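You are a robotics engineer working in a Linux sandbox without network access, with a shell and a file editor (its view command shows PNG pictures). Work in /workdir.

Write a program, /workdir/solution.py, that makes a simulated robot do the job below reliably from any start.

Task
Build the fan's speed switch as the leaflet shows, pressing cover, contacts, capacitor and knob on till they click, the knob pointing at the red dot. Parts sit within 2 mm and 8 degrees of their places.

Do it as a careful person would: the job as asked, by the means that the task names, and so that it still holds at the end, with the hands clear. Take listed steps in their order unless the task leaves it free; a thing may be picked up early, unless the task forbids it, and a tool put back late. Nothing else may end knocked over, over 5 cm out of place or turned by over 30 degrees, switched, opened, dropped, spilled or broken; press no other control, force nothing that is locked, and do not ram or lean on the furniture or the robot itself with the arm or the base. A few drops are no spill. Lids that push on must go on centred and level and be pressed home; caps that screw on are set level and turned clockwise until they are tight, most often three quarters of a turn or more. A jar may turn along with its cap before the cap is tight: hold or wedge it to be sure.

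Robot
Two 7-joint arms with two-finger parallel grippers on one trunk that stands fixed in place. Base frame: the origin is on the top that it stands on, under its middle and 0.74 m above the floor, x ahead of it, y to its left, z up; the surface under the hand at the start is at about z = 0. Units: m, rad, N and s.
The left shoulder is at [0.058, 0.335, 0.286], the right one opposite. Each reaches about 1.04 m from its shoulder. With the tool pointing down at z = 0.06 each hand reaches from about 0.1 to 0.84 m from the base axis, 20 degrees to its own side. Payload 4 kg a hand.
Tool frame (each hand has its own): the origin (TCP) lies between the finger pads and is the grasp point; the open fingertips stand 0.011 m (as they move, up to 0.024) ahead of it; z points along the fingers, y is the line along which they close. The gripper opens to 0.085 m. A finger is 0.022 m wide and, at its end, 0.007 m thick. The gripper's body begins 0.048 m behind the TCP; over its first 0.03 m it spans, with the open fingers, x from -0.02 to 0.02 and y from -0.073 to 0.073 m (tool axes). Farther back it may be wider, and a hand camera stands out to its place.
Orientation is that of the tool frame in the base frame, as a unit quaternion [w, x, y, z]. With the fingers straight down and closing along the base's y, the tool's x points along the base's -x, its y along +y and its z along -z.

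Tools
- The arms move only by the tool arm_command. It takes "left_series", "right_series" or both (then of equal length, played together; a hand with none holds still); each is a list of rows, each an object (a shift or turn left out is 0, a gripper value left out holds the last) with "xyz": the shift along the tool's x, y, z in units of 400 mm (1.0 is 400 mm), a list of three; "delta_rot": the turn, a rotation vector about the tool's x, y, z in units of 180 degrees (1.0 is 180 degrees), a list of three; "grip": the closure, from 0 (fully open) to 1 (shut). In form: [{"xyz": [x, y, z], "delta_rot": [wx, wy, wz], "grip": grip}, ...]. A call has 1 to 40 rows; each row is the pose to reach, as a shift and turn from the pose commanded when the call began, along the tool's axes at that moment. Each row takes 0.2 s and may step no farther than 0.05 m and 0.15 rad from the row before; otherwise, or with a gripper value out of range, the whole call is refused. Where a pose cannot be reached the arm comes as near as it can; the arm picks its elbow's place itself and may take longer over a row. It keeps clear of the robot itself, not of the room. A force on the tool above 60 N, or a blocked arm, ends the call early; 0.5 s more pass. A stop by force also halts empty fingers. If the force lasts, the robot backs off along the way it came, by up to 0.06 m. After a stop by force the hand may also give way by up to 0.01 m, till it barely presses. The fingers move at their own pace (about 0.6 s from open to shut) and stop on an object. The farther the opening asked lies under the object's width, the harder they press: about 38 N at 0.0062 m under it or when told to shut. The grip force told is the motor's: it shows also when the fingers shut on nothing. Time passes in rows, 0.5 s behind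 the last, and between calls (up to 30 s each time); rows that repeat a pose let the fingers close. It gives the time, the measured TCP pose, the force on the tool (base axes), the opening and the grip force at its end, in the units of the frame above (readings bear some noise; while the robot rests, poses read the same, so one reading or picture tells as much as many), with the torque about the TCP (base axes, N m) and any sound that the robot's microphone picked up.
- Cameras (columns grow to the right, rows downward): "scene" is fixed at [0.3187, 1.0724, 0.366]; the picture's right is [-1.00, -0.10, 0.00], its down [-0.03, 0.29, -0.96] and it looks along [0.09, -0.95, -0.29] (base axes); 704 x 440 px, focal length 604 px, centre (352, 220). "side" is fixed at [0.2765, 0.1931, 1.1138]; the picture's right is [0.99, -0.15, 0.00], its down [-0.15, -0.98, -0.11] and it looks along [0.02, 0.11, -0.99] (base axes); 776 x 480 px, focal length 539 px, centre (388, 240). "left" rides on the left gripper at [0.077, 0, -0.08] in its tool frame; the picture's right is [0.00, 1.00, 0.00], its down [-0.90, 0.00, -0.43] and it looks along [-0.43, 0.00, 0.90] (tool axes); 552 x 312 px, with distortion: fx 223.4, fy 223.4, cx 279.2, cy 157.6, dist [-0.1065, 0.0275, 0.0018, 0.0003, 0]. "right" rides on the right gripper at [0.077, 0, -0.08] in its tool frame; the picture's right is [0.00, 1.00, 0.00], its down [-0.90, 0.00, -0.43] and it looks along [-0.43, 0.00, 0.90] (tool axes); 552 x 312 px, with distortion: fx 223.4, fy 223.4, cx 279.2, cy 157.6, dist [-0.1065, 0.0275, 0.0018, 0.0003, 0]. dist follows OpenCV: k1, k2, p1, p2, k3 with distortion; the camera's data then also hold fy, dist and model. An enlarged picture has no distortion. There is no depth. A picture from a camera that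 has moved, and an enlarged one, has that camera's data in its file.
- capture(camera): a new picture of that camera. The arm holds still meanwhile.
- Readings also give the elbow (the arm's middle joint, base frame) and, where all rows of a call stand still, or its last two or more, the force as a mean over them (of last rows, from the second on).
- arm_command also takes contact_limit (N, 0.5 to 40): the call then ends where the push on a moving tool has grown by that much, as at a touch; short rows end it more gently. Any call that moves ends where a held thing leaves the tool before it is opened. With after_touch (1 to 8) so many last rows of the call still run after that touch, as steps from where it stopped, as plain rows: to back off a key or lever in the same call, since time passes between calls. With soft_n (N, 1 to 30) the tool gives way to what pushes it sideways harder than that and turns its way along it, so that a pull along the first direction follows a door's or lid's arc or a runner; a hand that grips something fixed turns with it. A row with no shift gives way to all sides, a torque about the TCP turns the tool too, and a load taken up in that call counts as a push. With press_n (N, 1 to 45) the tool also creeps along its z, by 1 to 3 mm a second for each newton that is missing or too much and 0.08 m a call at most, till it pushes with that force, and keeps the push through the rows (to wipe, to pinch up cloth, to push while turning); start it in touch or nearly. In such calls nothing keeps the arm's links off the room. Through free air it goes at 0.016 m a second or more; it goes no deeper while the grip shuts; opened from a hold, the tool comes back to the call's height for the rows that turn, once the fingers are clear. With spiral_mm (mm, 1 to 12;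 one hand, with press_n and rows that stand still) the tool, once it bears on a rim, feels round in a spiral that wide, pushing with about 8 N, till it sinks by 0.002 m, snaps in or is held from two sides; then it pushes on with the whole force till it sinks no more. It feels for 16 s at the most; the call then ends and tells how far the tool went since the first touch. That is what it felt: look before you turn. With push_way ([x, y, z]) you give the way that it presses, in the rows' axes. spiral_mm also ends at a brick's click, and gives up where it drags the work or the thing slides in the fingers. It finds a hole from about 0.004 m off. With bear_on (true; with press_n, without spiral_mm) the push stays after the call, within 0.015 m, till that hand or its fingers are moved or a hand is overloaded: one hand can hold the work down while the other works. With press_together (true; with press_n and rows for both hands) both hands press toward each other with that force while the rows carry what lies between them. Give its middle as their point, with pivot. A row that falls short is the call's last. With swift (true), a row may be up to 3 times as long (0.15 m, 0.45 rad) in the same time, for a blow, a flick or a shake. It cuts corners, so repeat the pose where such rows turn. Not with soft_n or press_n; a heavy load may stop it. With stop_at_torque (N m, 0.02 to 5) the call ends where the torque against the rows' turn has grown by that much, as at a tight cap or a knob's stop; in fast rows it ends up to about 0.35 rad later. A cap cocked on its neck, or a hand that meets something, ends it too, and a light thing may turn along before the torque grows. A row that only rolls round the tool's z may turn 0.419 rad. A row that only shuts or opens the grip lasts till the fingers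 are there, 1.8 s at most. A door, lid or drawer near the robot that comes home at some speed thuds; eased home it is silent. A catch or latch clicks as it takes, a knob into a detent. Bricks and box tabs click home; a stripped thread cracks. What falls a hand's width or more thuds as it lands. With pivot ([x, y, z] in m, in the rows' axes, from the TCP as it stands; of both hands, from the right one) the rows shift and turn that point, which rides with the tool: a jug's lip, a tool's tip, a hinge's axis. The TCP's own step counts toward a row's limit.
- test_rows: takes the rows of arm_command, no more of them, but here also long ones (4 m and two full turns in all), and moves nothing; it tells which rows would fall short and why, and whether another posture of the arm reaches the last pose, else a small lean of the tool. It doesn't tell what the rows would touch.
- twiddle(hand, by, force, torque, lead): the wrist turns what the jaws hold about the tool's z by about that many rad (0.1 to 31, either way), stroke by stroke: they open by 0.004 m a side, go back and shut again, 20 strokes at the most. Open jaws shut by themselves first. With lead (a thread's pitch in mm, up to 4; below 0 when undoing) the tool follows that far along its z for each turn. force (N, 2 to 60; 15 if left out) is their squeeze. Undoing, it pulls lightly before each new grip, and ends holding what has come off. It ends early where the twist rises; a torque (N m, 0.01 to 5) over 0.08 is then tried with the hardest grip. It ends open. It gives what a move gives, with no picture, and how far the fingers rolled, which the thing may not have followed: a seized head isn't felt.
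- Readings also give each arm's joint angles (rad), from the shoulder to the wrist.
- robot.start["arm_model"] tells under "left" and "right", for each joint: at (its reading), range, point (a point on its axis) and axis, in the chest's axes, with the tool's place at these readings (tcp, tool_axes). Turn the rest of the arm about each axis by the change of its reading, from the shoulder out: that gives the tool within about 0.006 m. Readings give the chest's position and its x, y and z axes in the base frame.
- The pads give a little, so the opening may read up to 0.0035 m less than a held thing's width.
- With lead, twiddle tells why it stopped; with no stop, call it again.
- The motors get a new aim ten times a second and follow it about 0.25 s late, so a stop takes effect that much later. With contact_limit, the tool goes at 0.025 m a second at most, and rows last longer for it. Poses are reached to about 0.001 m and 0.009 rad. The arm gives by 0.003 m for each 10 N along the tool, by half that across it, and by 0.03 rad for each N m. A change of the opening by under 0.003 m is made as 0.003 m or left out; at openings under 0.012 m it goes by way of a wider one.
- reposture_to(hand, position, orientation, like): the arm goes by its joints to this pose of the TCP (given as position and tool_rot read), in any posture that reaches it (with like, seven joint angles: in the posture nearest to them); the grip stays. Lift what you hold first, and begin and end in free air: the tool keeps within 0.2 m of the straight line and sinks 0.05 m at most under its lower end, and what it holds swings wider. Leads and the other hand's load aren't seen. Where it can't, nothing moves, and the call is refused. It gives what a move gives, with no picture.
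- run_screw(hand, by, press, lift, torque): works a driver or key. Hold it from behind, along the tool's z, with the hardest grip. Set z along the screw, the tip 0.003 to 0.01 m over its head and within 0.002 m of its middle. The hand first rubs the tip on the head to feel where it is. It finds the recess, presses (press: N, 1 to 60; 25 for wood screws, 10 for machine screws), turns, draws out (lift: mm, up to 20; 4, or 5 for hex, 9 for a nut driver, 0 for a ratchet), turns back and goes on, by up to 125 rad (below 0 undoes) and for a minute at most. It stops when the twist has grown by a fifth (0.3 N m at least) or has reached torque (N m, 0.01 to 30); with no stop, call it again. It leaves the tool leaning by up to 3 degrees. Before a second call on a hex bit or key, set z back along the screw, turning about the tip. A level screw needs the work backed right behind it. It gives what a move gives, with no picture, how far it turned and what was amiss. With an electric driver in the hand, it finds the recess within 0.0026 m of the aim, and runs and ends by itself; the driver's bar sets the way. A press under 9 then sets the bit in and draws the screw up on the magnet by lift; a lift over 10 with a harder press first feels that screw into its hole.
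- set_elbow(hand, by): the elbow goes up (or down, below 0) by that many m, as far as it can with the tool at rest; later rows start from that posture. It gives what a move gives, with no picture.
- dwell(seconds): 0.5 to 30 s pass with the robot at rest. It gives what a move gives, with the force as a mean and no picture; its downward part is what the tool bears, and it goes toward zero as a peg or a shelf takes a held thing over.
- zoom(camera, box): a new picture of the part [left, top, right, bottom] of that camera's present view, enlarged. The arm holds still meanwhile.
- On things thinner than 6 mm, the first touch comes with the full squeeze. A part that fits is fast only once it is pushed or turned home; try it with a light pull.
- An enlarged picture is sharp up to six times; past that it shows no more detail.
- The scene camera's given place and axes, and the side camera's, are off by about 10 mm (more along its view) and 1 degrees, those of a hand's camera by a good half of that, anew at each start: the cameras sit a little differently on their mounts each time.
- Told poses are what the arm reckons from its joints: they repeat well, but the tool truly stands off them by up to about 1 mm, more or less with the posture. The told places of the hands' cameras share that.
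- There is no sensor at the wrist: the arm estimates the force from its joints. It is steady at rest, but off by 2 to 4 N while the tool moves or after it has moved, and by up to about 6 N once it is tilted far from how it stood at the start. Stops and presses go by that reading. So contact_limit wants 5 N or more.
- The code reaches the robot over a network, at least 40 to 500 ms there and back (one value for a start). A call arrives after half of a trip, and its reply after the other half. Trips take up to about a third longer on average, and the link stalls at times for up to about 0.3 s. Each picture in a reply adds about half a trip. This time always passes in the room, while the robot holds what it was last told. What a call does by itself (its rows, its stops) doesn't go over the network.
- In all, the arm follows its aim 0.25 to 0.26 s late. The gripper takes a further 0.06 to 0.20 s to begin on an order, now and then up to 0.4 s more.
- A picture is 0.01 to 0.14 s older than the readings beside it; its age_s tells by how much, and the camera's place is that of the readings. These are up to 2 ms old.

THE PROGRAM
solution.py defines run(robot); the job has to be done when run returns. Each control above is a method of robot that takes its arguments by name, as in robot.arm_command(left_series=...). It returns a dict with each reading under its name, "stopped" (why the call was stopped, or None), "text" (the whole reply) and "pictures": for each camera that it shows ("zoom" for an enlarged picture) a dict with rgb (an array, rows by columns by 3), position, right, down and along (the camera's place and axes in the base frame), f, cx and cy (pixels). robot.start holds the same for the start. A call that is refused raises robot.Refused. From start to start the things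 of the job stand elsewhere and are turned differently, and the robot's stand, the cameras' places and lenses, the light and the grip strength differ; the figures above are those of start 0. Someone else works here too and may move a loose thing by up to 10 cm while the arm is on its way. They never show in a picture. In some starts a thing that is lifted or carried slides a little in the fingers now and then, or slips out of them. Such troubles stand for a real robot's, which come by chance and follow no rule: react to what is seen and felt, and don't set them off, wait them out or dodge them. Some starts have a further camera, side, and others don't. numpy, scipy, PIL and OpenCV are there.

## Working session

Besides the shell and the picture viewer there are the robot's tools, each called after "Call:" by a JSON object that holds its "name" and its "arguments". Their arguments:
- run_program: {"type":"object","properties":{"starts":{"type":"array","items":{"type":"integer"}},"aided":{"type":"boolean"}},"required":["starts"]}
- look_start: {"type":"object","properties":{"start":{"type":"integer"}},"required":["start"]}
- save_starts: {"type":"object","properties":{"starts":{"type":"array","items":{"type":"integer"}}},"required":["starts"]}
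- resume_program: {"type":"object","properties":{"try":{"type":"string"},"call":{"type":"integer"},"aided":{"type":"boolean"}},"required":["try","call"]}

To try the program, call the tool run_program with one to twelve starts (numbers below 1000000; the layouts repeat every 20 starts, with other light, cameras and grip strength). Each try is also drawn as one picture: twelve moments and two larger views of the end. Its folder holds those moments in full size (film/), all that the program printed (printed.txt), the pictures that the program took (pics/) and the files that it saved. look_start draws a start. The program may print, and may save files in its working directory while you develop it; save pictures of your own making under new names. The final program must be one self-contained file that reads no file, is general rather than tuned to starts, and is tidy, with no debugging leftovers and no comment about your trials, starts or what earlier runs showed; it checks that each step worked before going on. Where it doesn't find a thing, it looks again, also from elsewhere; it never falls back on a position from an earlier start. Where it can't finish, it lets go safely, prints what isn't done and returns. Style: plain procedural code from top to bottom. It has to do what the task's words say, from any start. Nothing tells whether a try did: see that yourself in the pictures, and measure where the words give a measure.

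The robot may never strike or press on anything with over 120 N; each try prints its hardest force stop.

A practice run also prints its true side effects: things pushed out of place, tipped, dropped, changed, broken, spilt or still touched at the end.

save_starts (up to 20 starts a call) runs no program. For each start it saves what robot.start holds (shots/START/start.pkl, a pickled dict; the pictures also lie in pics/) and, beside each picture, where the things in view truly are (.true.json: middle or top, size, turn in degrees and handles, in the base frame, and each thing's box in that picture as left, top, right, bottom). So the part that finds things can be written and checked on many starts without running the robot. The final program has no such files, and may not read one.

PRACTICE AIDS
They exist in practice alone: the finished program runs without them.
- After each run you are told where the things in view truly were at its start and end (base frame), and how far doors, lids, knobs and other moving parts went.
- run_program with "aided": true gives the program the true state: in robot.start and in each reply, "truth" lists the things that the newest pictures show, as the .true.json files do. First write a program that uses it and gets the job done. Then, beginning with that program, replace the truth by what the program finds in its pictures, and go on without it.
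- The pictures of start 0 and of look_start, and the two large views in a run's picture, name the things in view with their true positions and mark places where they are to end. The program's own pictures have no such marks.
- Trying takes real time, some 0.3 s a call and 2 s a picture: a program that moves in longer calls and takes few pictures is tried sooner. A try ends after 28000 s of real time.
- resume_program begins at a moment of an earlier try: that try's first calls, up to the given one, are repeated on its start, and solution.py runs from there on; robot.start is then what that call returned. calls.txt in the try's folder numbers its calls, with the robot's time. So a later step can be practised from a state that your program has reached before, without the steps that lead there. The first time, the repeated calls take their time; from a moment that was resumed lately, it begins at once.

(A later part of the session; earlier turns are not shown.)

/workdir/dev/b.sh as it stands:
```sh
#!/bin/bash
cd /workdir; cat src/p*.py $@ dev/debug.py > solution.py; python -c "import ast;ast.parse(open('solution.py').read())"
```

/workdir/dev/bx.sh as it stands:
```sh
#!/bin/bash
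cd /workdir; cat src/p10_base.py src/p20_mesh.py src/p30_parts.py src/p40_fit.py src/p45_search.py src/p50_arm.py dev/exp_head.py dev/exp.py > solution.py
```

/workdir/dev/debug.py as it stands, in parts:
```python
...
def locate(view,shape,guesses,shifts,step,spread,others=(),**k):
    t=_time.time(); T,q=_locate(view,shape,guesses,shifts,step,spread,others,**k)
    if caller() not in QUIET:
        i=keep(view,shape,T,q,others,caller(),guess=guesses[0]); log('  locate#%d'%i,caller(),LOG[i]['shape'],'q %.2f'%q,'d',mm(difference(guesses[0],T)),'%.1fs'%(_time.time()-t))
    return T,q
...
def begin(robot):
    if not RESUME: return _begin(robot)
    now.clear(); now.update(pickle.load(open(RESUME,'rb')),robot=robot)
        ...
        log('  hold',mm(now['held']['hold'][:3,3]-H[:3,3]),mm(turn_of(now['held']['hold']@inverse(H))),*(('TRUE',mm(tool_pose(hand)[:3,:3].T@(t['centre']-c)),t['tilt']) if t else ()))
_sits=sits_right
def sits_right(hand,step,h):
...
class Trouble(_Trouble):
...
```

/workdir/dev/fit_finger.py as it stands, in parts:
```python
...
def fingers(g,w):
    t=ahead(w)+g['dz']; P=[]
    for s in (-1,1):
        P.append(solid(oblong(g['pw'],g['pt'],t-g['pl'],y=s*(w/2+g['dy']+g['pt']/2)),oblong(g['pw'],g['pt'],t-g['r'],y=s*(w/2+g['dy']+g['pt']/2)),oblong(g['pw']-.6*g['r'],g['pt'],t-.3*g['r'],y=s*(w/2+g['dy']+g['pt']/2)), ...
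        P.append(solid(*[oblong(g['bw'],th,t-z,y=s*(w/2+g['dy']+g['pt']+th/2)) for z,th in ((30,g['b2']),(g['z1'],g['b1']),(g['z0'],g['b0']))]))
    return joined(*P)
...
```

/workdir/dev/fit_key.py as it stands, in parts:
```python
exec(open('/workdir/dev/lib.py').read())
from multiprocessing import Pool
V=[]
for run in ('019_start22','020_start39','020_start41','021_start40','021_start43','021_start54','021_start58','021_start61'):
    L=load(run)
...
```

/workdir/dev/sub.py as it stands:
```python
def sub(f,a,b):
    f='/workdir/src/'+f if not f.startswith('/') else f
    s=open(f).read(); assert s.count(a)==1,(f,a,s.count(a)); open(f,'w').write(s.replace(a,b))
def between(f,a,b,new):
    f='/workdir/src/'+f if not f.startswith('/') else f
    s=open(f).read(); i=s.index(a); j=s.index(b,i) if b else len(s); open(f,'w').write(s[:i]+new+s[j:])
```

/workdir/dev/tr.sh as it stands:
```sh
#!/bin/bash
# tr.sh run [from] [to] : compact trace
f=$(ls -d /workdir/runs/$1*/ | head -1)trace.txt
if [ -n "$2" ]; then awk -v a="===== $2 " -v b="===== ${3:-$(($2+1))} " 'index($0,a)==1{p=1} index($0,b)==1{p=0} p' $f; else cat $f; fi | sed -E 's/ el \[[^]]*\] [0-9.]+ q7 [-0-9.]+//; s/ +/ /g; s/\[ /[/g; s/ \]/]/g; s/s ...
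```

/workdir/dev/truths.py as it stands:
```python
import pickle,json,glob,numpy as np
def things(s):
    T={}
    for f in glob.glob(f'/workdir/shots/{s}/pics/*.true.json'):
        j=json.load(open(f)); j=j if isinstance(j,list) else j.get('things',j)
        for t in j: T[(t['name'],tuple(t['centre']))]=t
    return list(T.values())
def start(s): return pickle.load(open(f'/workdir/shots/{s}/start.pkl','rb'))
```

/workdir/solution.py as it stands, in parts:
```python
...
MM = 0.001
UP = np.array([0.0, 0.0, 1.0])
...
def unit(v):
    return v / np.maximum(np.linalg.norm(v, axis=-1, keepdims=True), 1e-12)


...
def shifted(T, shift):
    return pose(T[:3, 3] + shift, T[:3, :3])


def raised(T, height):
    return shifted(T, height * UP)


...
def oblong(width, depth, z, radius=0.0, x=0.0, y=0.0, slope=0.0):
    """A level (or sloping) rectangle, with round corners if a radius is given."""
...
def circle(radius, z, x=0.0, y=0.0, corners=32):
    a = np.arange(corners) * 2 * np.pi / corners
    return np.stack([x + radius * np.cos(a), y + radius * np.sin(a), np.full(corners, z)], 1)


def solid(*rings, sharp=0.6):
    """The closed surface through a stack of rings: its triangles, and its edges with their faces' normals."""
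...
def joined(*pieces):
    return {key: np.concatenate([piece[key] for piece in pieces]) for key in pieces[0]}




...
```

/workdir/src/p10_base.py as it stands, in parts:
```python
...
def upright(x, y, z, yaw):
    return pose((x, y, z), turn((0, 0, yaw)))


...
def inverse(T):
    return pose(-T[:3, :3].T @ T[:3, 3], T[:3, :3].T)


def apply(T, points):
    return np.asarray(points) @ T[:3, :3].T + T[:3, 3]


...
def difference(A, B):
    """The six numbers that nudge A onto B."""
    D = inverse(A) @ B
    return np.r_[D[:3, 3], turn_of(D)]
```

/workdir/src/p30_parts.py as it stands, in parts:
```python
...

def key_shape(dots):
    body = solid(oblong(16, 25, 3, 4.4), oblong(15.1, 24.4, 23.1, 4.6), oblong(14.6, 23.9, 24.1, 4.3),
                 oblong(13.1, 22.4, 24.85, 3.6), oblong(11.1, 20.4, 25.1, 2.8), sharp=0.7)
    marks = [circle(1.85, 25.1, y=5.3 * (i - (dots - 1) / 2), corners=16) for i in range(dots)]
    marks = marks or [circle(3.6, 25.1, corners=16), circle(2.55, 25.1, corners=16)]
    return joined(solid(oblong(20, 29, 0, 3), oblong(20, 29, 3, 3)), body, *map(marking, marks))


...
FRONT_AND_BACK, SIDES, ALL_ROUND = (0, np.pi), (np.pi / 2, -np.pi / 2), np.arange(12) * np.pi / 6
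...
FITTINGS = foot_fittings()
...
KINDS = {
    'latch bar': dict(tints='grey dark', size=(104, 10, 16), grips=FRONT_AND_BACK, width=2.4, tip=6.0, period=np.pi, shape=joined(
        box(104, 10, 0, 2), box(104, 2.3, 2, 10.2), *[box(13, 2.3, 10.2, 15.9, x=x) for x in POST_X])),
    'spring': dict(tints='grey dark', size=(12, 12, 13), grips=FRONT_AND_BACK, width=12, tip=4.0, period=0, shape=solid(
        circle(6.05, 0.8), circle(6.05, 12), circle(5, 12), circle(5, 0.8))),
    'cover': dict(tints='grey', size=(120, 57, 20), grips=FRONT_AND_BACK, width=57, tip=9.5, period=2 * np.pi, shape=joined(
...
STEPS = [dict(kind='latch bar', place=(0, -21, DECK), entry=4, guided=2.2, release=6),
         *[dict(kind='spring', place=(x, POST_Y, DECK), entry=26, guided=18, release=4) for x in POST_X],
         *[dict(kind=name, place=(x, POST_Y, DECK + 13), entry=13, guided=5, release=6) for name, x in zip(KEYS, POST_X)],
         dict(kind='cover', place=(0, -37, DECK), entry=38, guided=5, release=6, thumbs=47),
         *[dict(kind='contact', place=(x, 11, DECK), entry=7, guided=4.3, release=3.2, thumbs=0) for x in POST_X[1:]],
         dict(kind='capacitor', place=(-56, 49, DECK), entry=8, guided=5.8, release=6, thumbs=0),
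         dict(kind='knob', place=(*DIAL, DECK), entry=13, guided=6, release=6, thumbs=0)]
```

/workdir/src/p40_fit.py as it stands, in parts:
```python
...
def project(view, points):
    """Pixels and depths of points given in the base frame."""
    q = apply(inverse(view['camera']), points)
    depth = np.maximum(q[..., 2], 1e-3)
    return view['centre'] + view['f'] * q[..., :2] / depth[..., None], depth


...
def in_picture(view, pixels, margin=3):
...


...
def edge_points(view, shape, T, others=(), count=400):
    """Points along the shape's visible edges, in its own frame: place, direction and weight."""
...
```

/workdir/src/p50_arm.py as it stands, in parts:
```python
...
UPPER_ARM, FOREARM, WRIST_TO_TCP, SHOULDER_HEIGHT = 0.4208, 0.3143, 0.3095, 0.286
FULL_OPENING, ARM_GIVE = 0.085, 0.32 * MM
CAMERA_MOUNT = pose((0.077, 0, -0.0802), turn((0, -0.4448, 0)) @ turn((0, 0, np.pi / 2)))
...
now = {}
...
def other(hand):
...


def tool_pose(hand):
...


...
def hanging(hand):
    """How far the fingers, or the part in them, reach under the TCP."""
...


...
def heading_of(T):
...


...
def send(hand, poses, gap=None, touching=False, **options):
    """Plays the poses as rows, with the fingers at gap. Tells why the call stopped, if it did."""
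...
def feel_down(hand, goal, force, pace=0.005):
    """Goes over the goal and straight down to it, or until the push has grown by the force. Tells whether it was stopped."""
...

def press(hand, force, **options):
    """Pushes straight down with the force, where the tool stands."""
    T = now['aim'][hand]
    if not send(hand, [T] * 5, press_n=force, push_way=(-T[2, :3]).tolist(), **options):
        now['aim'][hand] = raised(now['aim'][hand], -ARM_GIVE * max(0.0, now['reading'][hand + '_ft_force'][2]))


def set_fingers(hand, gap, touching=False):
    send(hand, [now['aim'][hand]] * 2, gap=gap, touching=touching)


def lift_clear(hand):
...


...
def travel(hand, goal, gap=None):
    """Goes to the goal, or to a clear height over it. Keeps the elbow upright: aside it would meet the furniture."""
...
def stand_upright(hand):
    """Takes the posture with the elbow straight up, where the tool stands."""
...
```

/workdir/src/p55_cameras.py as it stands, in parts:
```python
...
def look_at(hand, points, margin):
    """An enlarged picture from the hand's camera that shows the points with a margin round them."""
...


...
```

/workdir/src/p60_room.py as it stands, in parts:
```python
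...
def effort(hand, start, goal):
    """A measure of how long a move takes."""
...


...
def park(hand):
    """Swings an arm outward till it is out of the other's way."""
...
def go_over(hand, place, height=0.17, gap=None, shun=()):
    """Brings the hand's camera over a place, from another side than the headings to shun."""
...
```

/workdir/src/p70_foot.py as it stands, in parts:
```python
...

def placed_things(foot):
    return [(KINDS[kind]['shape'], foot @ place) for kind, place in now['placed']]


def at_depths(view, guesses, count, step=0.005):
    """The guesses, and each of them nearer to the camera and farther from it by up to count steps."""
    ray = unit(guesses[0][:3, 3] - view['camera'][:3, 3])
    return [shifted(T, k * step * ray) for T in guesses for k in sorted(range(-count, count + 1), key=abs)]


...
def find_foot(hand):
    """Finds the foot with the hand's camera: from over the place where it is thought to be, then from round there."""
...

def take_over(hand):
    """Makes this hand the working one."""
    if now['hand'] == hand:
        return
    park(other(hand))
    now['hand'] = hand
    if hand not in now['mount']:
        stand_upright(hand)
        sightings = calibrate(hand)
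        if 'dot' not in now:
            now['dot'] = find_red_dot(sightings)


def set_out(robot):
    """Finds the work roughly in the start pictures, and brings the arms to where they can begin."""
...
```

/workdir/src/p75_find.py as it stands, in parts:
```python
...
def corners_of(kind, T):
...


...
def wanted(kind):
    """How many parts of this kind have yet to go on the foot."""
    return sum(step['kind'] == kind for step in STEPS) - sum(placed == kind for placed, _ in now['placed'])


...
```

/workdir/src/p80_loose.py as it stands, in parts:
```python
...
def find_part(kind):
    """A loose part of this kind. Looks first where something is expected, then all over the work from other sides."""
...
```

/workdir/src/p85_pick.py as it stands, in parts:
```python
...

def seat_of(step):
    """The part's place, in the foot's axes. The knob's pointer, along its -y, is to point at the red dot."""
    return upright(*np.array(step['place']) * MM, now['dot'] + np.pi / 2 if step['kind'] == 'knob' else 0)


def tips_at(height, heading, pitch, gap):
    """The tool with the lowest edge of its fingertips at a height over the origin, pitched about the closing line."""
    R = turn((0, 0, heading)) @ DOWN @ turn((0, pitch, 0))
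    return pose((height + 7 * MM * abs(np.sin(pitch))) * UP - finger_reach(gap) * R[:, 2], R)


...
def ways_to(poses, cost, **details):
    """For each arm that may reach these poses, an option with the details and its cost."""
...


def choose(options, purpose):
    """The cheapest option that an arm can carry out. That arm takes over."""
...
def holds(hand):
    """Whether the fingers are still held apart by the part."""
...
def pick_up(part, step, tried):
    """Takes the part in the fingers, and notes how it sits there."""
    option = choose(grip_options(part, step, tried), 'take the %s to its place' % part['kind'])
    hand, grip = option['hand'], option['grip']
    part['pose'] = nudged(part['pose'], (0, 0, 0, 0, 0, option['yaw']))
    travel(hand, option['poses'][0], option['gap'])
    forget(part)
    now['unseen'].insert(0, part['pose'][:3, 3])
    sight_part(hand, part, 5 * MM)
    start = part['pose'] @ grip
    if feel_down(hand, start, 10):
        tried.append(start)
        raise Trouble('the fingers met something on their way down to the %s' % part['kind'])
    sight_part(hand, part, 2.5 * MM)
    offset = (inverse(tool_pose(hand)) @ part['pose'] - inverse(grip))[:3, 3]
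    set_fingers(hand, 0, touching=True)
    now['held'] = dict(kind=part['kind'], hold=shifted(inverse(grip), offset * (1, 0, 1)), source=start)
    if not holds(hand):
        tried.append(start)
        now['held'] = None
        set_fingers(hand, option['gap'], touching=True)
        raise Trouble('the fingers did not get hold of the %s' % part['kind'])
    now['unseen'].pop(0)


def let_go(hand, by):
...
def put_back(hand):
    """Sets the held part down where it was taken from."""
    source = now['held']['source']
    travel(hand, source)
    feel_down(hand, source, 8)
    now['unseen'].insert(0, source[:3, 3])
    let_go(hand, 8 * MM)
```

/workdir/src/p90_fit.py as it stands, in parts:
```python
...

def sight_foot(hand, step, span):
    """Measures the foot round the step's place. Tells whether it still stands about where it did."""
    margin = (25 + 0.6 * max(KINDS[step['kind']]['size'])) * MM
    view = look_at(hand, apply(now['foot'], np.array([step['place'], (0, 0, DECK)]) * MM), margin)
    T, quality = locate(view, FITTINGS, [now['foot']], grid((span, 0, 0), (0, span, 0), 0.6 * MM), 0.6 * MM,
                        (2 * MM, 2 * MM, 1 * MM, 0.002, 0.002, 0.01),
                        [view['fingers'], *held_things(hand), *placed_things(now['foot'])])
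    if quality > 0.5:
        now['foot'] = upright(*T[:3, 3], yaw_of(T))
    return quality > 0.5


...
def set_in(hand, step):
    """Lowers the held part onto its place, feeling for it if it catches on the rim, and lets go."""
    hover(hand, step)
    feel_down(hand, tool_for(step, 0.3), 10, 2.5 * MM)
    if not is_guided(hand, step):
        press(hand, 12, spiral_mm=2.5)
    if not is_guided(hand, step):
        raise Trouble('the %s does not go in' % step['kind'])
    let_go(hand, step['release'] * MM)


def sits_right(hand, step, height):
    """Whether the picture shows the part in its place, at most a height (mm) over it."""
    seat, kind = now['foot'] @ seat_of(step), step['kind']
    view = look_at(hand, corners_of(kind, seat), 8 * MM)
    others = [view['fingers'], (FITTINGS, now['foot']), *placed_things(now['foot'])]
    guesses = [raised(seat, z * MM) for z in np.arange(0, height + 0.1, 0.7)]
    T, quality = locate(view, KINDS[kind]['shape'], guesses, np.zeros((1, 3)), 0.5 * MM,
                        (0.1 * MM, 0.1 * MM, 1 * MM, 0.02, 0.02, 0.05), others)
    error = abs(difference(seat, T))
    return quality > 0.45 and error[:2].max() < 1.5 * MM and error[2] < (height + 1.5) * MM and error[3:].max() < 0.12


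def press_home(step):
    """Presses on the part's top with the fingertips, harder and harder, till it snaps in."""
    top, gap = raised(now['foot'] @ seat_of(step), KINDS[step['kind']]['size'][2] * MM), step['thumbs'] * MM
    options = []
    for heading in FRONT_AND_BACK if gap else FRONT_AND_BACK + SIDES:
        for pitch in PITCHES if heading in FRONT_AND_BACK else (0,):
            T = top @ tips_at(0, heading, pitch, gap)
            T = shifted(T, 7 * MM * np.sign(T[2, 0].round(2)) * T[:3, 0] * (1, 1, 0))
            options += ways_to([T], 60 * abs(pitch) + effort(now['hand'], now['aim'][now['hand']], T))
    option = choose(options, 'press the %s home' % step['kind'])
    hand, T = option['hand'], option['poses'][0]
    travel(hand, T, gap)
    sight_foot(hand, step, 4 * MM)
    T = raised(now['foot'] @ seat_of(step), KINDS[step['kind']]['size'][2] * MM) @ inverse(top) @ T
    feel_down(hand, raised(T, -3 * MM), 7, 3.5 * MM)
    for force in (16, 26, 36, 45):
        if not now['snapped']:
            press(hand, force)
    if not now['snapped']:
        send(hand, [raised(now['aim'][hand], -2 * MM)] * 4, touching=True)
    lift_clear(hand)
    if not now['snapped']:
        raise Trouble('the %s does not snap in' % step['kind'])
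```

```bash
cd /workdir; python - <<'E'
import sys; sys.path.insert(0,'dev')
from sub import *
between('p30_parts.py','def key_shape','    return joined(solid(oblong(20, 29','''def key_shape(dots):
    rims = ((0, 3), (0.1, 22.4), (0.5, 23.9), (1.6, 25), (3.1, 25.4))
    body = solid(*[oblong(15.9 - 2 * inset, 25.1 - 2 * inset, z, 4.9 - inset) for inset, z in rims], sharp=0.7)
    marks = [circle(1.85, 25.4, y=5.2 * (i - (dots - 1) / 2), corners=16) for i in range(dots)]
    marks = marks or [circle(3.6, 25.4, corners=16), circle(2.55, 25.4, corners=16)]
''')
sub('p30_parts.py','entry=8, guided=5.8','entry=8, guided=7')
between('p50_arm.py','def press(','def set_fingers','''def give(hand):
    """How the tool gives way to each newton from below: upward, and outward as the shoulder and the elbow yield."""
    levers = tool_pose(hand)[:3, 3] - np.array([(*now['base'][hand], SHOULDER_HEIGHT), now['reading'][hand + '_elbow']])
    return TOOL_GIVE * UP + np.cross(np.cross(levers, UP), levers).sum(0) / JOINT_STIFFNESS


def load(hand):
    return max(0.0, now['reading'][hand + '_ft_force'][2])


def press(hand, force, way, **options):
    """Creeps the given way till the tool pushes with the force."""
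    T = now['aim'][hand]
    if not send(hand, [T] * 5, press_n=force, push_way=(unit(way) @ T[:3, :3]).tolist(), **options):
        now['aim'][hand] = shifted(now['aim'][hand], -give(hand) * load(hand))


''')
sub('p50_arm.py','FULL_OPENING, ARM_GIVE = 0.085, 0.32 * MM','FULL_OPENING, TOOL_GIVE, JOINT_STIFFNESS = 0.085, 0.34 * MM, 1500')
sub('p90_fit.py','press(hand, 12, spiral_mm=2.5)','press(hand, 12, -UP, spiral_mm=2.5)')
sub('p90_fit.py','press(hand, force)','press(hand, force, -give(hand))')
sub('p90_fit.py',"[raised(now['aim'][hand], -2 * MM)] * 4","[shifted(now['aim'][hand], -give(hand) * (55 - load(hand)))] * 4")
E
cat > dev/res.sh <<'E'
#!/bin/bash
# res.sh rundir step : build for resume, print call
cd /workdir; dev/b.sh; echo "RESUME='/workdir/runs/$1/state$2.pkl'" >> solution.py; grep "===== $2 " runs/$1/trace.txt
E
chmod +x dev/res.sh; dev/res.sh 021_start58 13; sed -n 293,296p runs/021_start58/calls.txt
```

```text
===== 13 capacitor t 409.2 call 294
293 407.6 s arm_command
294 409.2 s arm_command
295 409.3 s test_rows
296 411.9 s arm_command
```

Call:
{"name": "resume_program", "arguments": {"try": "021_start58", "call": 294, "aided": true}}

```text
start 58: the program ran to its end; ended at 479 s after 48 calls; force stops 0; side effects: none; picture: runs/022_start58/film.png
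truly, at the start (base frame, m): weighted fan foot middle [0.368, -0.184, 0.025], turned -56.0 degrees; key spring middle [0.127, 0.005, 0.011], turned -44.0 degrees; red switch key middle [0.234, -0.011, 0.017], turned -44.0 degrees; key spring middle [0.159, -0.025, 0.011], turned -44.0 degrees; white switch key middle [0.17, 0.05, 0.017], turned -44.0 degrees; key spring middle [0.191, -0.056, 0.011], turned -44.0 degrees; yellow switch key middle [0.266, -0.041, 0.017], turned -44.0 degrees; key spring middle [0.223, -0.086, 0.011], turned -44.0 degrees; blue switch key middle [0.202, 0.019, 0.017], turned -44.0 degrees; latch bar middle [0.267, 0.056, 0.012], turned -44.0 degrees; contact block middle [0.447, -0.357, 0.016], turned -46.0 degrees; contact block middle [0.486, -0.397, 0.016], turned -46.0 degrees; contact block middle [0.525, -0.437, 0.016], turned -46.0 degrees; switch cover middle [0.581, -0.305, 0.014], turned -46.0 degrees; capacitor middle [0.496, -0.326, 0.019], turned -46.0 degrees; timer knob middle [0.557, -0.389, 0.013], turned -46.0 degrees
truly, at the end (base frame, m): weighted fan foot middle [0.368, -0.184, 0.025], turned -56.0 degrees; key spring middle [0.309, -0.177, 0.031], turned 165.0 degrees; red switch key middle [0.31, -0.177, 0.05], turned -56.0 degrees; key spring middle [0.325, -0.198, 0.031], turned -163.0 degrees; white switch key middle [0.324, -0.198, 0.05], turned -56.0 degrees; yellow switch key middle [0.339, -0.22, 0.05], turned -55.0 degrees; key spring middle [0.339, -0.219, 0.031], turned -163.0 degrees; blue switch key middle [0.353, -0.241, 0.05], turned -56.0 degrees; latch bar middle [0.352, -0.195, 0.032], turned -56.0 degrees; contact block middle [0.385, -0.188, 0.036], turned -56.0 degrees; contact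 block middle [0.4, -0.209, 0.036], turned -55.0 degrees; contact block middle [0.37, -0.167, 0.036], turned -56.0 degrees; switch cover middle [0.338, -0.204, 0.034], turned -56.0 degrees; capacitor middle [0.377, -0.11, 0.039], turned -55.0 degrees; timer knob middle [0.443, -0.203, 0.034], turned -55.0 degrees; contact tray middle [0.538, -0.347, 0.006], turned -46.0 degrees
done
```

```bash
cd /workdir; dev/tr.sh 022 | grep "press_home\|do_step\|out \|=====\|TROUB\|lift_clear\|real" | cut -c1-200;  dev/res.sh 021_start61 11
```

```text
===== 13 capacitor t 409.2 call 0
 out [-0.2 0.2 6.2 1.8 -1.9 3.2] True False
 out [-0.2 0.2 6.2 1.8 -1.9 3.2] True False
 send r lift_clear 5 to [376.9 -110. 100.] err [-0.1 0. -0.2] F [-0.2, 0.1, -0.3] op 0.0257 t 432.2
 choose press_home right cost 0.5 gap 0 lean [0. 0.] rolls [-1.57] 0.2s
 send r press_home 4 gap 0.0000 to [376.9 -110. 100.] err [-0.2 -0.1 -0.3] F [-0.2, 0.1, -0.3] op 0.0 t 434.1
 send r press_home 11 cl7 to [376.8 -110.2 73.8] err [0.6 0.1 8.8] F [-0.7, 1.0, 0.0] op 0.0 ["TOUCH row 10] t 436.9
 send r press_home 5 {'press_n': 16} to [376.8 -110.2 82.6] err [0.2 -0.1 -0.8] F [-0.4, -0.6, 15.9] op 0.0 t 438.5
 send r press_home 5 {'press_n': 26} to [375.3 -111.2 74.5] err [1.7 0.8 5.1] F [-1.6, -0.9, 27.0] op 0.0 t 440.1
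 send r press_home 5 {'press_n': 36} to [374.1 -111.9 67.2] err [2.4 1.5 9.4] F [-2.4, -0.9, 38.6] op 0.0 ['heard: snap'] t 441.7
 send r lift_clear 6 to [372.4 -112.5 100.] err [-0.5 0.4 0.] F [-0.7, 0.7, -0.6] op 0.0 t 443.4
===== 14 knob t 443.4 call 25
 out [-0.2 0.5 14.1 -2.2 -0. 0.7] False False
 out [0.9 1.9 3.1 -4.3 -3.4 -1.3] True False
 send r lift_clear 6 to [444. -202.6 100.] err [0. 0. -0.1] F [0.0, -0.7, -0.2] op 0.0389 t 467.1
 choose press_home right cost 0.6 gap 0 lean [0. 0.] rolls [0.28] 0.3s
 send r press_home 8 gap 0.0000 to [442.2 -203.1 100.] err [0.3 0.3 -0.2] F [0.8, -0.5, 0.1] op 0.0 t 470.1
 send r press_home 14 cl7 to [442.7 -203.2 63.3] err [0.4 -0.2 5.1] F [-1.4, 1.2, -0.4] op 0.0 ["TOUCH row 14] t 473.7
 send r press_home 5 {'press_n': 16} to [442.7 -203.2 68.4] err [0.3 -0.1 -0.6] F [-3.2, 1.1, 17.1] op 0.0 t 475.3
 send r press_home 5 {'press_n': 26} to [441. -204.1 59.8] err [1.6 0.7 6.8] F [-3.9, 0.4, 28.5] op 0.0 ['heard: snap'] t 476.9
 send r lift_clear 6 to [439.3 -204.8 100.] err [0. -0.2 0.] F [0.6, 1.0, -0.1] op 0.0 t 478.6
real 135 s
===== 11 contact t 371.3 call 260
```

```bash
cd /workdir; grep -oh "heard[^']*'" runs/0[12]*/trace.txt | sort | uniq -c; grep -h "sits False" runs/019*/trace.txt runs/02*/trace.txt; cat > dev/t_sits.py <<'E'
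exec(open('/workdir/dev/lib.py').read())
import collections
R=collections.defaultdict(list); A=collections.defaultdict(list)
for run in ('020_start39','021_start40','021_start43','021_start54','021_start58','021_start61'):
    L=load(run); now['dot']=-np.pi/2; n=0
    for i,l in enumerate(L):
        if l['tag']=='sits_right':
            k=STEPS[n]['kind'] if l['name']==STEPS[n]['kind'] else None
            e=difference(l['guess'],l['T'])
            T,q=locate(l['view'],l['shape'],[raised(l['guess'],z*MM) for z in np.arange(0,STEPS[n]['guided']+.1 if 'thumbs' in STEPS[n] else .1,.7)],np.zeros((1,3)),.5*MM,(0.1*MM,0.1*MM,1*MM,.02,.02,.05),l['others'])
            e=difference(l['guess'],T)
            R[k.split()[-1]].append('%.2f(%.1f,%.2f)'%(q,e[2]*1e3,abs(e[3:]).max())); n+=1
        if l['tag']=='sight_foot':
            for st in STEPS[n+1:n+2]:
                seat=l['T']@seat_of(st); sh=KINDS[st['kind']]['shape']
                if not in_picture(l['view'],project(l['view'],corners_of(st['kind'],seat))[0]).all(): continue
                o=l['others']+[(FITTINGS,l['T'])]
                if len(edge_points(l['view'],sh,seat,o)['at'])<80: continue
                T,q=locate(l['view'],sh,[raised(seat,z*MM) for z in np.arange(0,st['guided']+.1 if 'thumbs' in st else .1,.7)],np.zeros((1,3)),.5*MM,(0.1*MM,0.1*MM,1*MM,.02,.02,.05),o)
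                A[st['kind'].split()[-1]].append(round(q,2))
for k in R: print(k,sorted(R[k])[:9],'ABSENT',sorted(A[k])[::-1][:8])
E
python dev/t_sits.py
```

```text
     34 heard: snap'
bar ['0.71(-0.3,0.01)', '0.71(0.1,0.00)', '0.74(-0.1,0.01)', '0.78(-0.1,0.00)', '0.79(-0.1,0.01)', '0.85(-0.1,0.01)'] ABSENT []
spring ['0.51(-0.1,0.01)', '0.52(0.1,0.01)', '0.53(0.4,0.01)', '0.56(0.7,0.02)', '0.57(0.2,0.01)', '0.58(-0.3,0.00)', '0.58(0.2,0.01)', '0.60(-0.2,0.01)', '0.62(0.0,0.01)'] ABSENT [0.4, 0.34, 0.33, 0.28, 0.25, 0.24, 0.2, 0.18]
key ['0.60(-1.2,0.04)', '0.62(0.9,0.02)', '0.63(-0.1,0.02)', '0.65(0.4,0.01)', '0.66(0.3,0.01)', '0.67(0.4,0.01)', '0.69(0.6,0.01)', '0.70(-0.1,0.01)', '0.71(0.3,0.01)'] ABSENT [0.38, 0.34, 0.32, 0.26, 0.19, 0.14]
cover ['0.87(1.5,0.02)', '0.88(1.9,0.04)', '0.90(1.2,0.03)', '0.91(1.4,0.02)', '0.93(0.8,0.02)', '0.95(1.1,0.01)'] ABSENT []
contact ['0.55(1.3,0.02)', '0.73(2.5,0.02)', '0.77(2.5,0.01)', '0.78(1.2,0.01)', '0.78(2.0,0.01)', '0.78(2.8,0.01)', '0.79(1.2,0.01)', '0.80(2.5,0.01)', '0.81(2.2,0.03)'] ABSENT [0.52, 0.48, 0.48, 0.47, 0.46, 0.45, 0.43, 0.42]
capacitor ['0.79(6.2,0.01)', '0.88(5.5,0.01)', '0.91(5.5,0.02)'] ABSENT []
knob ['0.66(2.2,0.01)', '0.76(1.7,0.01)'] ABSENT []
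```

```bash
cd /workdir; python - <<'E'
import sys; sys.path.insert(0,'dev')
from sub import *
between('p70_foot.py','def take_over',"        stand_upright(hand)",'''def take_over(hand):
    """Makes this hand the working one."""
    if now['hand'] != hand:
        park(other(hand))
        now['hand'] = hand
    if hand not in now['mount']:
''')
sub('p85_pick.py',"source=start)","source=part['pose'])")
sub('p85_pick.py',"    source = now['held']['source']\n","    source = now['held']['source'] @ inverse(now['held']['hold'])\n")
between('p90_fit.py','def sits_right',None,'''def sits_right(hand, step, height):
    """Whether a picture from where the hand stands shows the part in its place, at most a height (mm) over it."""
    seat, kind = now['foot'] @ seat_of(step), step['kind']
    view = look_at(hand, corners_of(kind, seat), 8 * MM)
    others = [view['fingers'], (FITTINGS, now['foot']), *placed_things(now['foot'], but=step)]
    guesses = [raised(seat, z * MM) for z in np.arange(0, height + 0.1, 0.7)]
    T, quality = locate(view, KINDS[kind]['shape'], guesses, np.zeros((1, 3)), 0.5 * MM,
                        (0.1 * MM, 0.1 * MM, 1 * MM, 0.02, 0.02, 0.05), others)
    error = abs(difference(seat, T))
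    return quality > 0.45 and error[:2].max() < 1.5 * MM and error[2] < (height + 2) * MM and error[3:].max() < 0.12


def is_in_place(step, height):
    """Whether the part is seen in its place, from where the hand stands or else from two other sides."""
    hand, headings = now['hand'], []
    while not sits_right(hand, step, height):
        if len(headings) == 2:
            return False
        headings.append(heading_of(now['aim'][hand]))
        go_over(hand, apply(now['foot'], seat_of(step)[:3, 3]), 0.12, FULL_OPENING, headings)
        if not sight_foot(hand, step, 4 * MM):
            find_foot(hand)
            sight_foot(hand, step, 4 * MM)
    return True


def thumbs_on(step, heading, pitch):
    """The tool with its fingertips on the middle of the part's top, in the foot's axes."""
    T = tips_at(KINDS[step['kind']]['size'][2] * MM, heading, pitch, step['thumbs'] * MM)
    return seat_of(step) @ shifted(T, 7 * MM * np.sign(T[2, 0].round(2)) * T[:3, 0] * (1, 1, 0))


def press_home(step):
    """Presses on the part's top with the fingertips, harder and harder, till it snaps in. False if no part is there."""
    options = []
    for heading in FRONT_AND_BACK if step['thumbs'] else FRONT_AND_BACK + SIDES:
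        for pitch in PITCHES if heading in FRONT_AND_BACK else (0,):
            T = now['foot'] @ thumbs_on(step, heading, pitch)
            options += ways_to([T], 60 * abs(pitch) + effort(now['hand'], now['aim'][now['hand']], T),
                               thumbs=thumbs_on(step, heading, pitch))
    option = choose(options, 'press the %s home' % step['kind'])
    hand = option['hand']
    travel(hand, now['foot'] @ option['thumbs'], step['thumbs'] * MM)
    if not sight_foot(hand, step, 4 * MM):
        find_foot(hand)
        raise Trouble('the foot is not where it was')
    if not feel_down(hand, raised(now['foot'] @ option['thumbs'], -8 * MM), 7, 3.5 * MM):
        return False
    for force in (16, 26, 36, 45):
        if not now['snapped']:
            press(hand, force, -give(hand))
    if not now['snapped']:
        send(hand, [shifted(now['aim'][hand], -give(hand) * (55 - load(hand)))] * 4, touching=True)
    lift_clear(hand)
    if not now['snapped']:
        raise Trouble('the %s does not snap in' % step['kind'])
    return True
''')
between('p70_foot.py','def placed_things','def at_depths','''def seat_of(step):
    """The part's place, in the foot's axes. The knob's pointer, along its -y, is to point at the red dot."""
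    return upright(*np.array(step['place']) * MM, now['dot'] + np.pi / 2 if step['kind'] == 'knob' else 0)


def placed_things(foot, but=None):
    return [(KINDS[step['kind']]['shape'], foot @ seat_of(step)) for step in now['placed'] if step != but]


''')
between('p85_pick.py','def seat_of','def tips_at','')
sub('p75_find.py',"return sum(step['kind'] == kind for step in STEPS) - sum(placed == kind for placed, _ in now['placed'])","return sum(step['kind'] == kind for step in STEPS if step not in now['placed'])")
E
cat > src/p95_run.py <<'E'


# ---------------------------------------------------------------- the job

def clear_hand():
    """Lifts the working hand, and puts back what it still holds. What it has lost is looked for under it."""
    hand = now['hand']
    for action in (lift_clear, put_back):
        if now['held'] and not holds(hand):
            now['held'] = None
            now['unseen'].insert(0, tool_pose(hand)[:3, 3])
        if now['held'] or action is lift_clear:
            action(hand)


def do_step(step):
    """Fetches the step's part, sets it in and presses it home; where something goes wrong, looks and tries anew."""
    kind, snaps = step['kind'], 'thumbs' in step
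    tried, standing, now['snapped'] = [], False, False
    for _ in range(7):
        try:
            clear_hand()
            if not standing:
                pick_up(find_part(kind), step, tried)
                set_in(now['hand'], step)
                standing = True
            if snaps and now['snapped']:
                return
            if is_in_place(step, step['guided'] if snaps else 0) and (not snaps or press_home(step)):
                return
            standing = False
            now['unseen'].insert(0, apply(now['foot'], seat_of(step)[:3, 3]))
            raise Trouble('the %s is not in its place' % kind)
        except Trouble as trouble:
            print('Trying again: %s.' % trouble)
    raise Trouble('the %s could not be fitted' % kind)


def parts_amiss():
    """Looks the finished switch over, from a height that leaves the hand clear of it. Names what doesn't sit right."""
    hand = now['hand']
    go_over(hand, now['foot'][:3, 3], 0.15, FULL_OPENING)
    sight_foot(hand, STEPS[-1], 4 * MM)
    return [step['kind'] for step in STEPS if step['kind'] not in ('latch bar', 'spring') and not is_in_place(step, 0)]


def withdraw():
    """Leaves the work with empty fingers. What can't be put back is set down under the hand."""
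    hand = now['hand']
    try:
        clear_hand()
    except Trouble:
        if now['held']:
            feel_down(hand, raised(now['aim'][hand], hanging(hand) - now['aim'][hand][2, 3]), 8)
            let_go(hand, 8 * MM)


def run(robot):
    begin(robot)
    try:
        set_out(robot)
        for step in STEPS[len(now['placed']):]:
            do_step(step)
            now['placed'].append(step)
        amiss = parts_amiss()
        print('Not seen in place at the end: %s.' % ', '.join(amiss) if amiss else 'The speed switch is built.')
    except Trouble as trouble:
        missing = [step['kind'] for step in STEPS if step not in now['placed']]
        print('Stopped: %s. Not done: %s.' % (trouble, ', '.join(missing) or 'the last look'))
        if now['hand']:
            withdraw()
E
dev/b.sh
```

```text
(no output)
```

Call:
{"name": "run_program", "arguments": {"starts": [81,74,64,45,47,79], "aided": true}}

```text
start 81: the program ran to its end; ended at 1186 s after 978 calls; force stops 0; side effects: pressed on wall shelves with the arm or base; picture: runs/023_start81/film.png
truly, at the start (base frame, m): weighted fan foot middle [0.232, -0.088, 0.025], turned -101.0 degrees; key spring middle [0.155, 0.219, 0.011], turned -88.0 degrees; red switch key middle [0.219, 0.133, 0.017], turned -88.0 degrees; key spring middle [0.156, 0.175, 0.011], turned -88.0 degrees; white switch key middle [0.217, 0.221, 0.017], turned -88.0 degrees; key spring middle [0.157, 0.131, 0.011], turned -88.0 degrees; yellow switch key middle [0.221, 0.089, 0.017], turned -88.0 degrees; key spring middle [0.159, 0.087, 0.011], turned -88.0 degrees; blue switch key middle [0.218, 0.177, 0.017], turned -88.0 degrees; latch bar middle [0.291, 0.158, 0.012], turned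 -88.0 degrees; contact block middle [0.168, -0.269, 0.016], turned -90.0 degrees; contact block middle [0.168, -0.325, 0.016], turned -90.0 degrees; contact block middle [0.168, -0.381, 0.016], turned -90.0 degrees; switch cover middle [0.3, -0.325, 0.014], turned -90.0 degrees; capacitor middle [0.224, -0.281, 0.019], turned -90.0 degrees; timer knob middle [0.224, -0.369, 0.013], turned -90.0 degrees
truly, at the end (base frame, m): weighted fan foot middle [0.232, -0.088, 0.025], turned -101.0 degrees; key spring middle [0.186, -0.075, 0.03], turned 168.0 degrees; red switch key middle [0.219, 0.133, 0.017], turned -88.0 degrees; key spring middle [0.196, -0.041, 0.031], turned -127.0 degrees; white switch key middle [0.217, 0.221, 0.017], turned -88.0 degrees; key spring middle [0.191, -0.067, 0.042], turned -131.0 degrees; yellow switch key middle [0.221, 0.089, 0.017], turned -88.0 degrees; key spring middle [0.186, -0.093, 0.031], turned -128.0 degrees; blue switch key middle [0.218, 0.177, 0.017], turned -88.0 degrees; latch bar middle [0.213, -0.085, 0.032], turned -101.0 degrees; contact block middle [0.168, -0.269, 0.016], turned -90.0 degrees; contact block middle [0.168, -0.325, 0.016], turned -90.0 degrees; contact block middle [0.168, -0.381, 0.016], turned -90.0 degrees; switch cover middle [0.3, -0.325, 0.014], turned -90.0 degrees; capacitor middle [0.224, -0.281, 0.019], turned -90.0 degrees; timer knob middle [0.224, -0.369, 0.013], turned -90.0 degrees
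Trying again: the spring is not in its place.
Trying again: no spring is to be seen.
Trying again: no spring is to be seen.
Trying again: the spring is not where it was.
Trying again: a move was stopped: stopped in row 12 (right hand): the arm was blocked (upper arm on something outside); the commanded pose is now the measured one.
Trying again: a move was stopped: stopped in row 4 (right hand): the arm was blocked (upper arm on something outside); the commanded pose is now the measured one.
Trying again: a move was stopped: stopped in row 4 (right hand): the arm was blocked (upper arm on something outside); the commanded pose is now the measured one.
Trying again: a move was stopped: stopped in row 3 (right hand): the arm was blocked (upper arm on something outside); the commanded pose is now the measured one.
Stopped: the spring could not be fitted. Not done: spring, red key, white key, yellow key, blue key, cover, contact, contact, contact, capacitor, knob.

start 74: the program ran to its end; ended at 537 s after 384 calls; force stops 0; side effects: none; picture: runs/023_start74/film.png
truly, at the start (base frame, m): weighted fan foot middle [0.187, 0.129, 0.025], turned -89.0 degrees; key spring middle [0.192, 0.43, 0.011], turned -92.0 degrees; red switch key middle [0.251, 0.34, 0.017], turned -92.0 degrees; key spring middle [0.19, 0.386, 0.011], turned -92.0 degrees; white switch key middle [0.253, 0.428, 0.017], turned -92.0 degrees; key spring middle [0.189, 0.342, 0.011], turned -92.0 degrees; yellow switch key middle [0.25, 0.296, 0.017], turned -92.0 degrees; key spring middle [0.188, 0.298, 0.011], turned -92.0 degrees; blue switch key middle [0.252, 0.384, 0.017], turned -92.0 degrees; latch bar middle [0.324, 0.36, 0.012], turned -92.0 degrees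; contact block middle [0.161, -0.069, 0.016], turned -94.0 degrees; contact block middle [0.157, -0.125, 0.016], turned -94.0 degrees; contact block middle [0.153, -0.181, 0.016], turned -94.0 degrees; switch cover middle [0.289, -0.134, 0.014], turned -94.0 degrees; capacitor middle [0.216, -0.085, 0.019], turned -94.0 degrees; timer knob middle [0.21, -0.173, 0.013], turned -94.0 degrees
truly, at the end (base frame, m): weighted fan foot middle [0.188, 0.129, 0.025], turned -89.0 degrees; key spring middle [0.144, 0.115, 0.031], turned -91.0 degrees; red switch key middle [0.143, 0.167, 0.05], turned -89.0 degrees; key spring middle [0.144, 0.09, 0.031], turned 4.0 degrees; white switch key middle [0.144, 0.141, 0.05], turned -89.0 degrees; key spring middle [0.143, 0.167, 0.031], turned 25.0 degrees; yellow switch key middle [0.144, 0.115, 0.05], turned -89.0 degrees; key spring middle [0.144, 0.141, 0.031], turned -93.0 degrees; blue switch key middle [0.144, 0.089, 0.05], turned -88.0 degrees; latch bar middle [0.168, 0.129, 0.032], turned -89.0 degrees; contact block middle [0.201, 0.09, 0.036], turned -89.0 degrees; contact block middle [0.2, 0.116, 0.036], turned -89.0 degrees; contact block middle [0.199, 0.142, 0.036], turned -89.0 degrees; switch cover middle [0.152, 0.128, 0.034], turned -89.0 degrees; capacitor middle [0.237, 0.186, 0.039], turned -88.0 degrees; timer knob middle [0.241, 0.072, 0.034], turned -89.0 degrees
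The speed switch is built.

start 64: the program ran to its end; ended at 594 s after 391 calls; force stops 0; side effects: none; picture: runs/023_start64/film.png
truly, at the start (base frame, m): weighted fan foot middle [0.214, -0.085, 0.025], turned -84.0 degrees; key spring middle [0.153, 0.223, 0.011], turned -86.0 degrees; red switch key middle [0.221, 0.139, 0.017], turned -86.0 degrees; key spring middle [0.156, 0.179, 0.011], turned -86.0 degrees; white switch key middle [0.215, 0.227, 0.017], turned -86.0 degrees; key spring middle [0.159, 0.135, 0.011], turned -86.0 degrees; yellow switch key middle [0.224, 0.096, 0.017], turned -86.0 degrees; key spring middle [0.162, 0.091, 0.011], turned -86.0 degrees; blue switch key middle [0.218, 0.183, 0.017], turned -86.0 degrees; latch bar middle [0.291, 0.166, 0.012], turned -86.0 degrees; contact block middle [0.173, -0.262, 0.016], turned -91.0 degrees; contact block middle [0.172, -0.318, 0.016], turned -91.0 degrees; contact block middle [0.172, -0.374, 0.016], turned -91.0 degrees; switch cover middle [0.304, -0.32, 0.014], turned -91.0 degrees; capacitor middle [0.229, -0.275, 0.019], turned -91.0 degrees; timer knob middle [0.228, -0.363, 0.013], turned -91.0 degrees
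truly, at the end (base frame, m): weighted fan foot middle [0.214, -0.085, 0.025], turned -84.0 degrees; key spring middle [0.175, -0.128, 0.031], turned -53.0 degrees; red switch key middle [0.166, -0.051, 0.05], turned -85.0 degrees; key spring middle [0.172, -0.102, 0.031], turned -81.0 degrees; white switch key middle [0.169, -0.077, 0.05], turned -85.0 degrees; yellow switch key middle [0.172, -0.102, 0.05], turned -85.0 degrees; blue switch key middle [0.174, -0.128, 0.05], turned -85.0 degrees; latch bar middle [0.195, -0.087, 0.032], turned -84.0 degrees; contact block middle [0.23, -0.122, 0.036], turned -84.0 degrees; contact block middle [0.228, -0.096, 0.036], turned -84.0 degrees; contact block middle [0.225, -0.071, 0.036], turned -83.0 degrees; switch cover middle [0.179, -0.088, 0.034], turned -84.0 degrees; capacitor middle [0.259, -0.024, 0.039], turned -85.0 degrees; timer knob middle [0.272, -0.137, 0.034], turned -83.0 degrees; contact tray middle [0.244, -0.319, 0.006], turned -91.0 degrees; switch leaflet middle [0.515, -0.079, 0.133], turned -90.0 degrees
Trying again: the red key is not where it was.
The speed switch is built.

start 45: the program ran to its end; ended at 463 s after 335 calls; force stops 0; side effects: none; picture: runs/023_start45/film.png
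truly, at the start (base frame, m): weighted fan foot middle [0.393, 0.215, 0.025], turned -133.0 degrees; key spring middle [0.558, 0.462, 0.011], turned -135.0 degrees; red switch key middle [0.54, 0.356, 0.017], turned -135.0 degrees; key spring middle [0.527, 0.431, 0.011], turned -135.0 degrees; white switch key middle [0.602, 0.418, 0.017], turned -135.0 degrees; key spring middle [0.496, 0.4, 0.011], turned -135.0 degrees; yellow switch key middle [0.508, 0.325, 0.017], turned -135.0 degrees; key spring middle [0.465, 0.368, 0.011], turned -135.0 degrees; blue switch key middle [0.571, 0.387, 0.017], turned -135.0 degrees; latch bar middle [0.606, 0.32, 0.012], turned -135.0 degrees; contact block middle [0.229, 0.109, 0.016], turned -135.0 degrees; contact block middle [0.19, 0.07, 0.016], turned -135.0 degrees; contact block middle [0.151, 0.03, 0.016], turned -135.0 degrees; switch cover middle [0.284, -0.023, 0.014], turned -135.0 degrees; capacitor middle [0.261, 0.062, 0.019], turned -135.0 degrees; timer knob middle [0.199, -0.001, 0.013], turned -135.0 degrees
truly, at the end (base frame, m): weighted fan foot middle [0.393, 0.215, 0.025], turned -133.0 degrees; key spring middle [0.352, 0.236, 0.031], turned -92.0 degrees; red switch key middle [0.387, 0.273, 0.05], turned -134.0 degrees; white switch key middle [0.369, 0.254, 0.05], turned -134.0 degrees; key spring middle [0.369, 0.254, 0.031], turned -88.0 degrees; yellow switch key middle [0.352, 0.235, 0.05], turned -134.0 degrees; blue switch key middle [0.334, 0.216, 0.05], turned -133.0 degrees; latch bar middle [0.378, 0.228, 0.032], turned -133.0 degrees; contact block middle [0.375, 0.178, 0.036], turned -134.0 degrees; contact block middle [0.393, 0.197, 0.036], turned -134.0 degrees; contact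 block middle [0.41, 0.216, 0.036], turned -133.0 degrees; switch cover middle [0.367, 0.239, 0.034], turned -133.0 degrees; capacitor middle [0.468, 0.221, 0.038], turned -134.0 degrees; timer knob middle [0.391, 0.137, 0.034], turned -133.0 degrees; key tray middle [0.562, 0.364, 0.006], turned -135.0 degrees; switch leaflet middle [0.592, -0.041, 0.133], turned -137.0 degrees
The speed switch is built.

start 47: the program ran to its end; ended at 521 s after 343 calls; force stops 0; side effects: none; picture: runs/023_start47/film.png
truly, at the start (base frame, m): weighted fan foot middle [0.398, 0.205, 0.025], turned -130.0 degrees; key spring middle [0.552, 0.479, 0.011], turned -137.0 degrees; red switch key middle [0.53, 0.374, 0.017], turned -137.0 degrees; key spring middle [0.52, 0.449, 0.011], turned -137.0 degrees; white switch key middle [0.594, 0.434, 0.017], turned -137.0 degrees; key spring middle [0.488, 0.419, 0.011], turned -137.0 degrees; yellow switch key middle [0.498, 0.344, 0.017], turned -137.0 degrees; key spring middle [0.456, 0.389, 0.011], turned -137.0 degrees; blue switch key middle [0.562, 0.404, 0.017], turned -137.0 degrees; latch bar middle [0.595, 0.337, 0.012], turned -137.0 degrees; contact block middle [0.195, 0.136, 0.016], turned -130.0 degrees; contact block middle [0.159, 0.093, 0.016], turned -130.0 degrees; contact block middle [0.123, 0.051, 0.016], turned -130.0 degrees; switch cover middle [0.26, 0.008, 0.014], turned -130.0 degrees; capacitor middle [0.23, 0.091, 0.019], turned -130.0 degrees; timer knob middle [0.173, 0.024, 0.013], turned -130.0 degrees
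truly, at the end (base frame, m): weighted fan foot middle [0.398, 0.206, 0.025], turned -130.0 degrees; key spring middle [0.339, 0.204, 0.031], turned -116.0 degrees; red switch key middle [0.389, 0.264, 0.05], turned -130.0 degrees; key spring middle [0.356, 0.225, 0.031], turned -90.0 degrees; white switch key middle [0.373, 0.244, 0.05], turned -130.0 degrees; key spring middle [0.389, 0.264, 0.031], turned -92.0 degrees; yellow switch key middle [0.356, 0.225, 0.05], turned -130.0 degrees; blue switch key middle [0.339, 0.205, 0.05], turned -130.0 degrees; latch bar middle [0.521, 0.139, 0.003], turned 14.0 degrees; contact block middle [0.382, 0.168, 0.036], turned -130.0 degrees; contact block middle [0.415, 0.208, 0.036], turned -131.0 degrees; contact block middle [0.399, 0.188, 0.036], turned -131.0 degrees; switch cover middle [0.37, 0.229, 0.034], turned -130.0 degrees; capacitor middle [0.472, 0.217, 0.039], turned -131.0 degrees; timer knob middle [0.4, 0.128, 0.034], turned -130.0 degrees; switch leaflet middle [0.573, 0.014, 0.133], turned -139.0 degrees
The speed switch is built.

start 79: the program ran to its end; ended at 630 s after 367 calls; force stops 0; side effects: none; picture: runs/023_start79/film.png
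truly, at the start (base frame, m): weighted fan foot middle [0.188, 0.124, 0.025], turned -99.0 degrees; key spring middle [0.185, 0.429, 0.011], turned -90.0 degrees; red switch key middle [0.247, 0.341, 0.017], turned -90.0 degrees; key spring middle [0.185, 0.385, 0.011], turned -90.0 degrees; white switch key middle [0.247, 0.429, 0.017], turned -90.0 degrees; key spring middle [0.185, 0.341, 0.011], turned -90.0 degrees; yellow switch key middle [0.247, 0.297, 0.017], turned -90.0 degrees; key spring middle [0.185, 0.297, 0.011], turned -90.0 degrees; blue switch key middle [0.247, 0.385, 0.017], turned -90.0 degrees; latch bar middle [0.319, 0.363, 0.012], turned -90.0 degrees; contact block middle [0.167, -0.068, 0.016], turned -88.0 degrees; contact block middle [0.169, -0.124, 0.016], turned -88.0 degrees; contact block middle [0.171, -0.18, 0.016], turned -88.0 degrees; switch cover middle [0.301, -0.119, 0.014], turned -88.0 degrees; capacitor middle [0.223, -0.078, 0.019], turned -88.0 degrees; timer knob middle [0.226, -0.166, 0.013], turned -88.0 degrees
truly, at the end (base frame, m): weighted fan foot middle [0.188, 0.124, 0.025], turned -99.0 degrees; key spring middle [0.138, 0.092, 0.031], turned -101.0 degrees; red switch key middle [0.15, 0.169, 0.05], turned -99.0 degrees; key spring middle [0.142, 0.117, 0.031], turned 24.0 degrees; white switch key middle [0.146, 0.143, 0.05], turned -99.0 degrees; key spring middle [0.146, 0.144, 0.031], turned -37.0 degrees; yellow switch key middle [0.142, 0.117, 0.05], turned -99.0 degrees; key spring middle [0.15, 0.169, 0.031], turned -35.0 degrees; blue switch key middle [0.138, 0.092, 0.05], turned -99.0 degrees; latch bar middle [0.168, 0.127, 0.032], turned -99.0 degrees; contact block middle [0.193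, 0.083, 0.036], turned -99.0 degrees; contact block middle [0.201, 0.135, 0.036], turned -100.0 degrees; contact block middle [0.197, 0.109, 0.036], turned -99.0 degrees; switch cover middle [0.152, 0.129, 0.034], turned -99.0 degrees; capacitor middle [0.246, 0.171, 0.039], turned -99.0 degrees; timer knob middle [0.23, 0.058, 0.034], turned -99.0 degrees
The speed switch is built.
```

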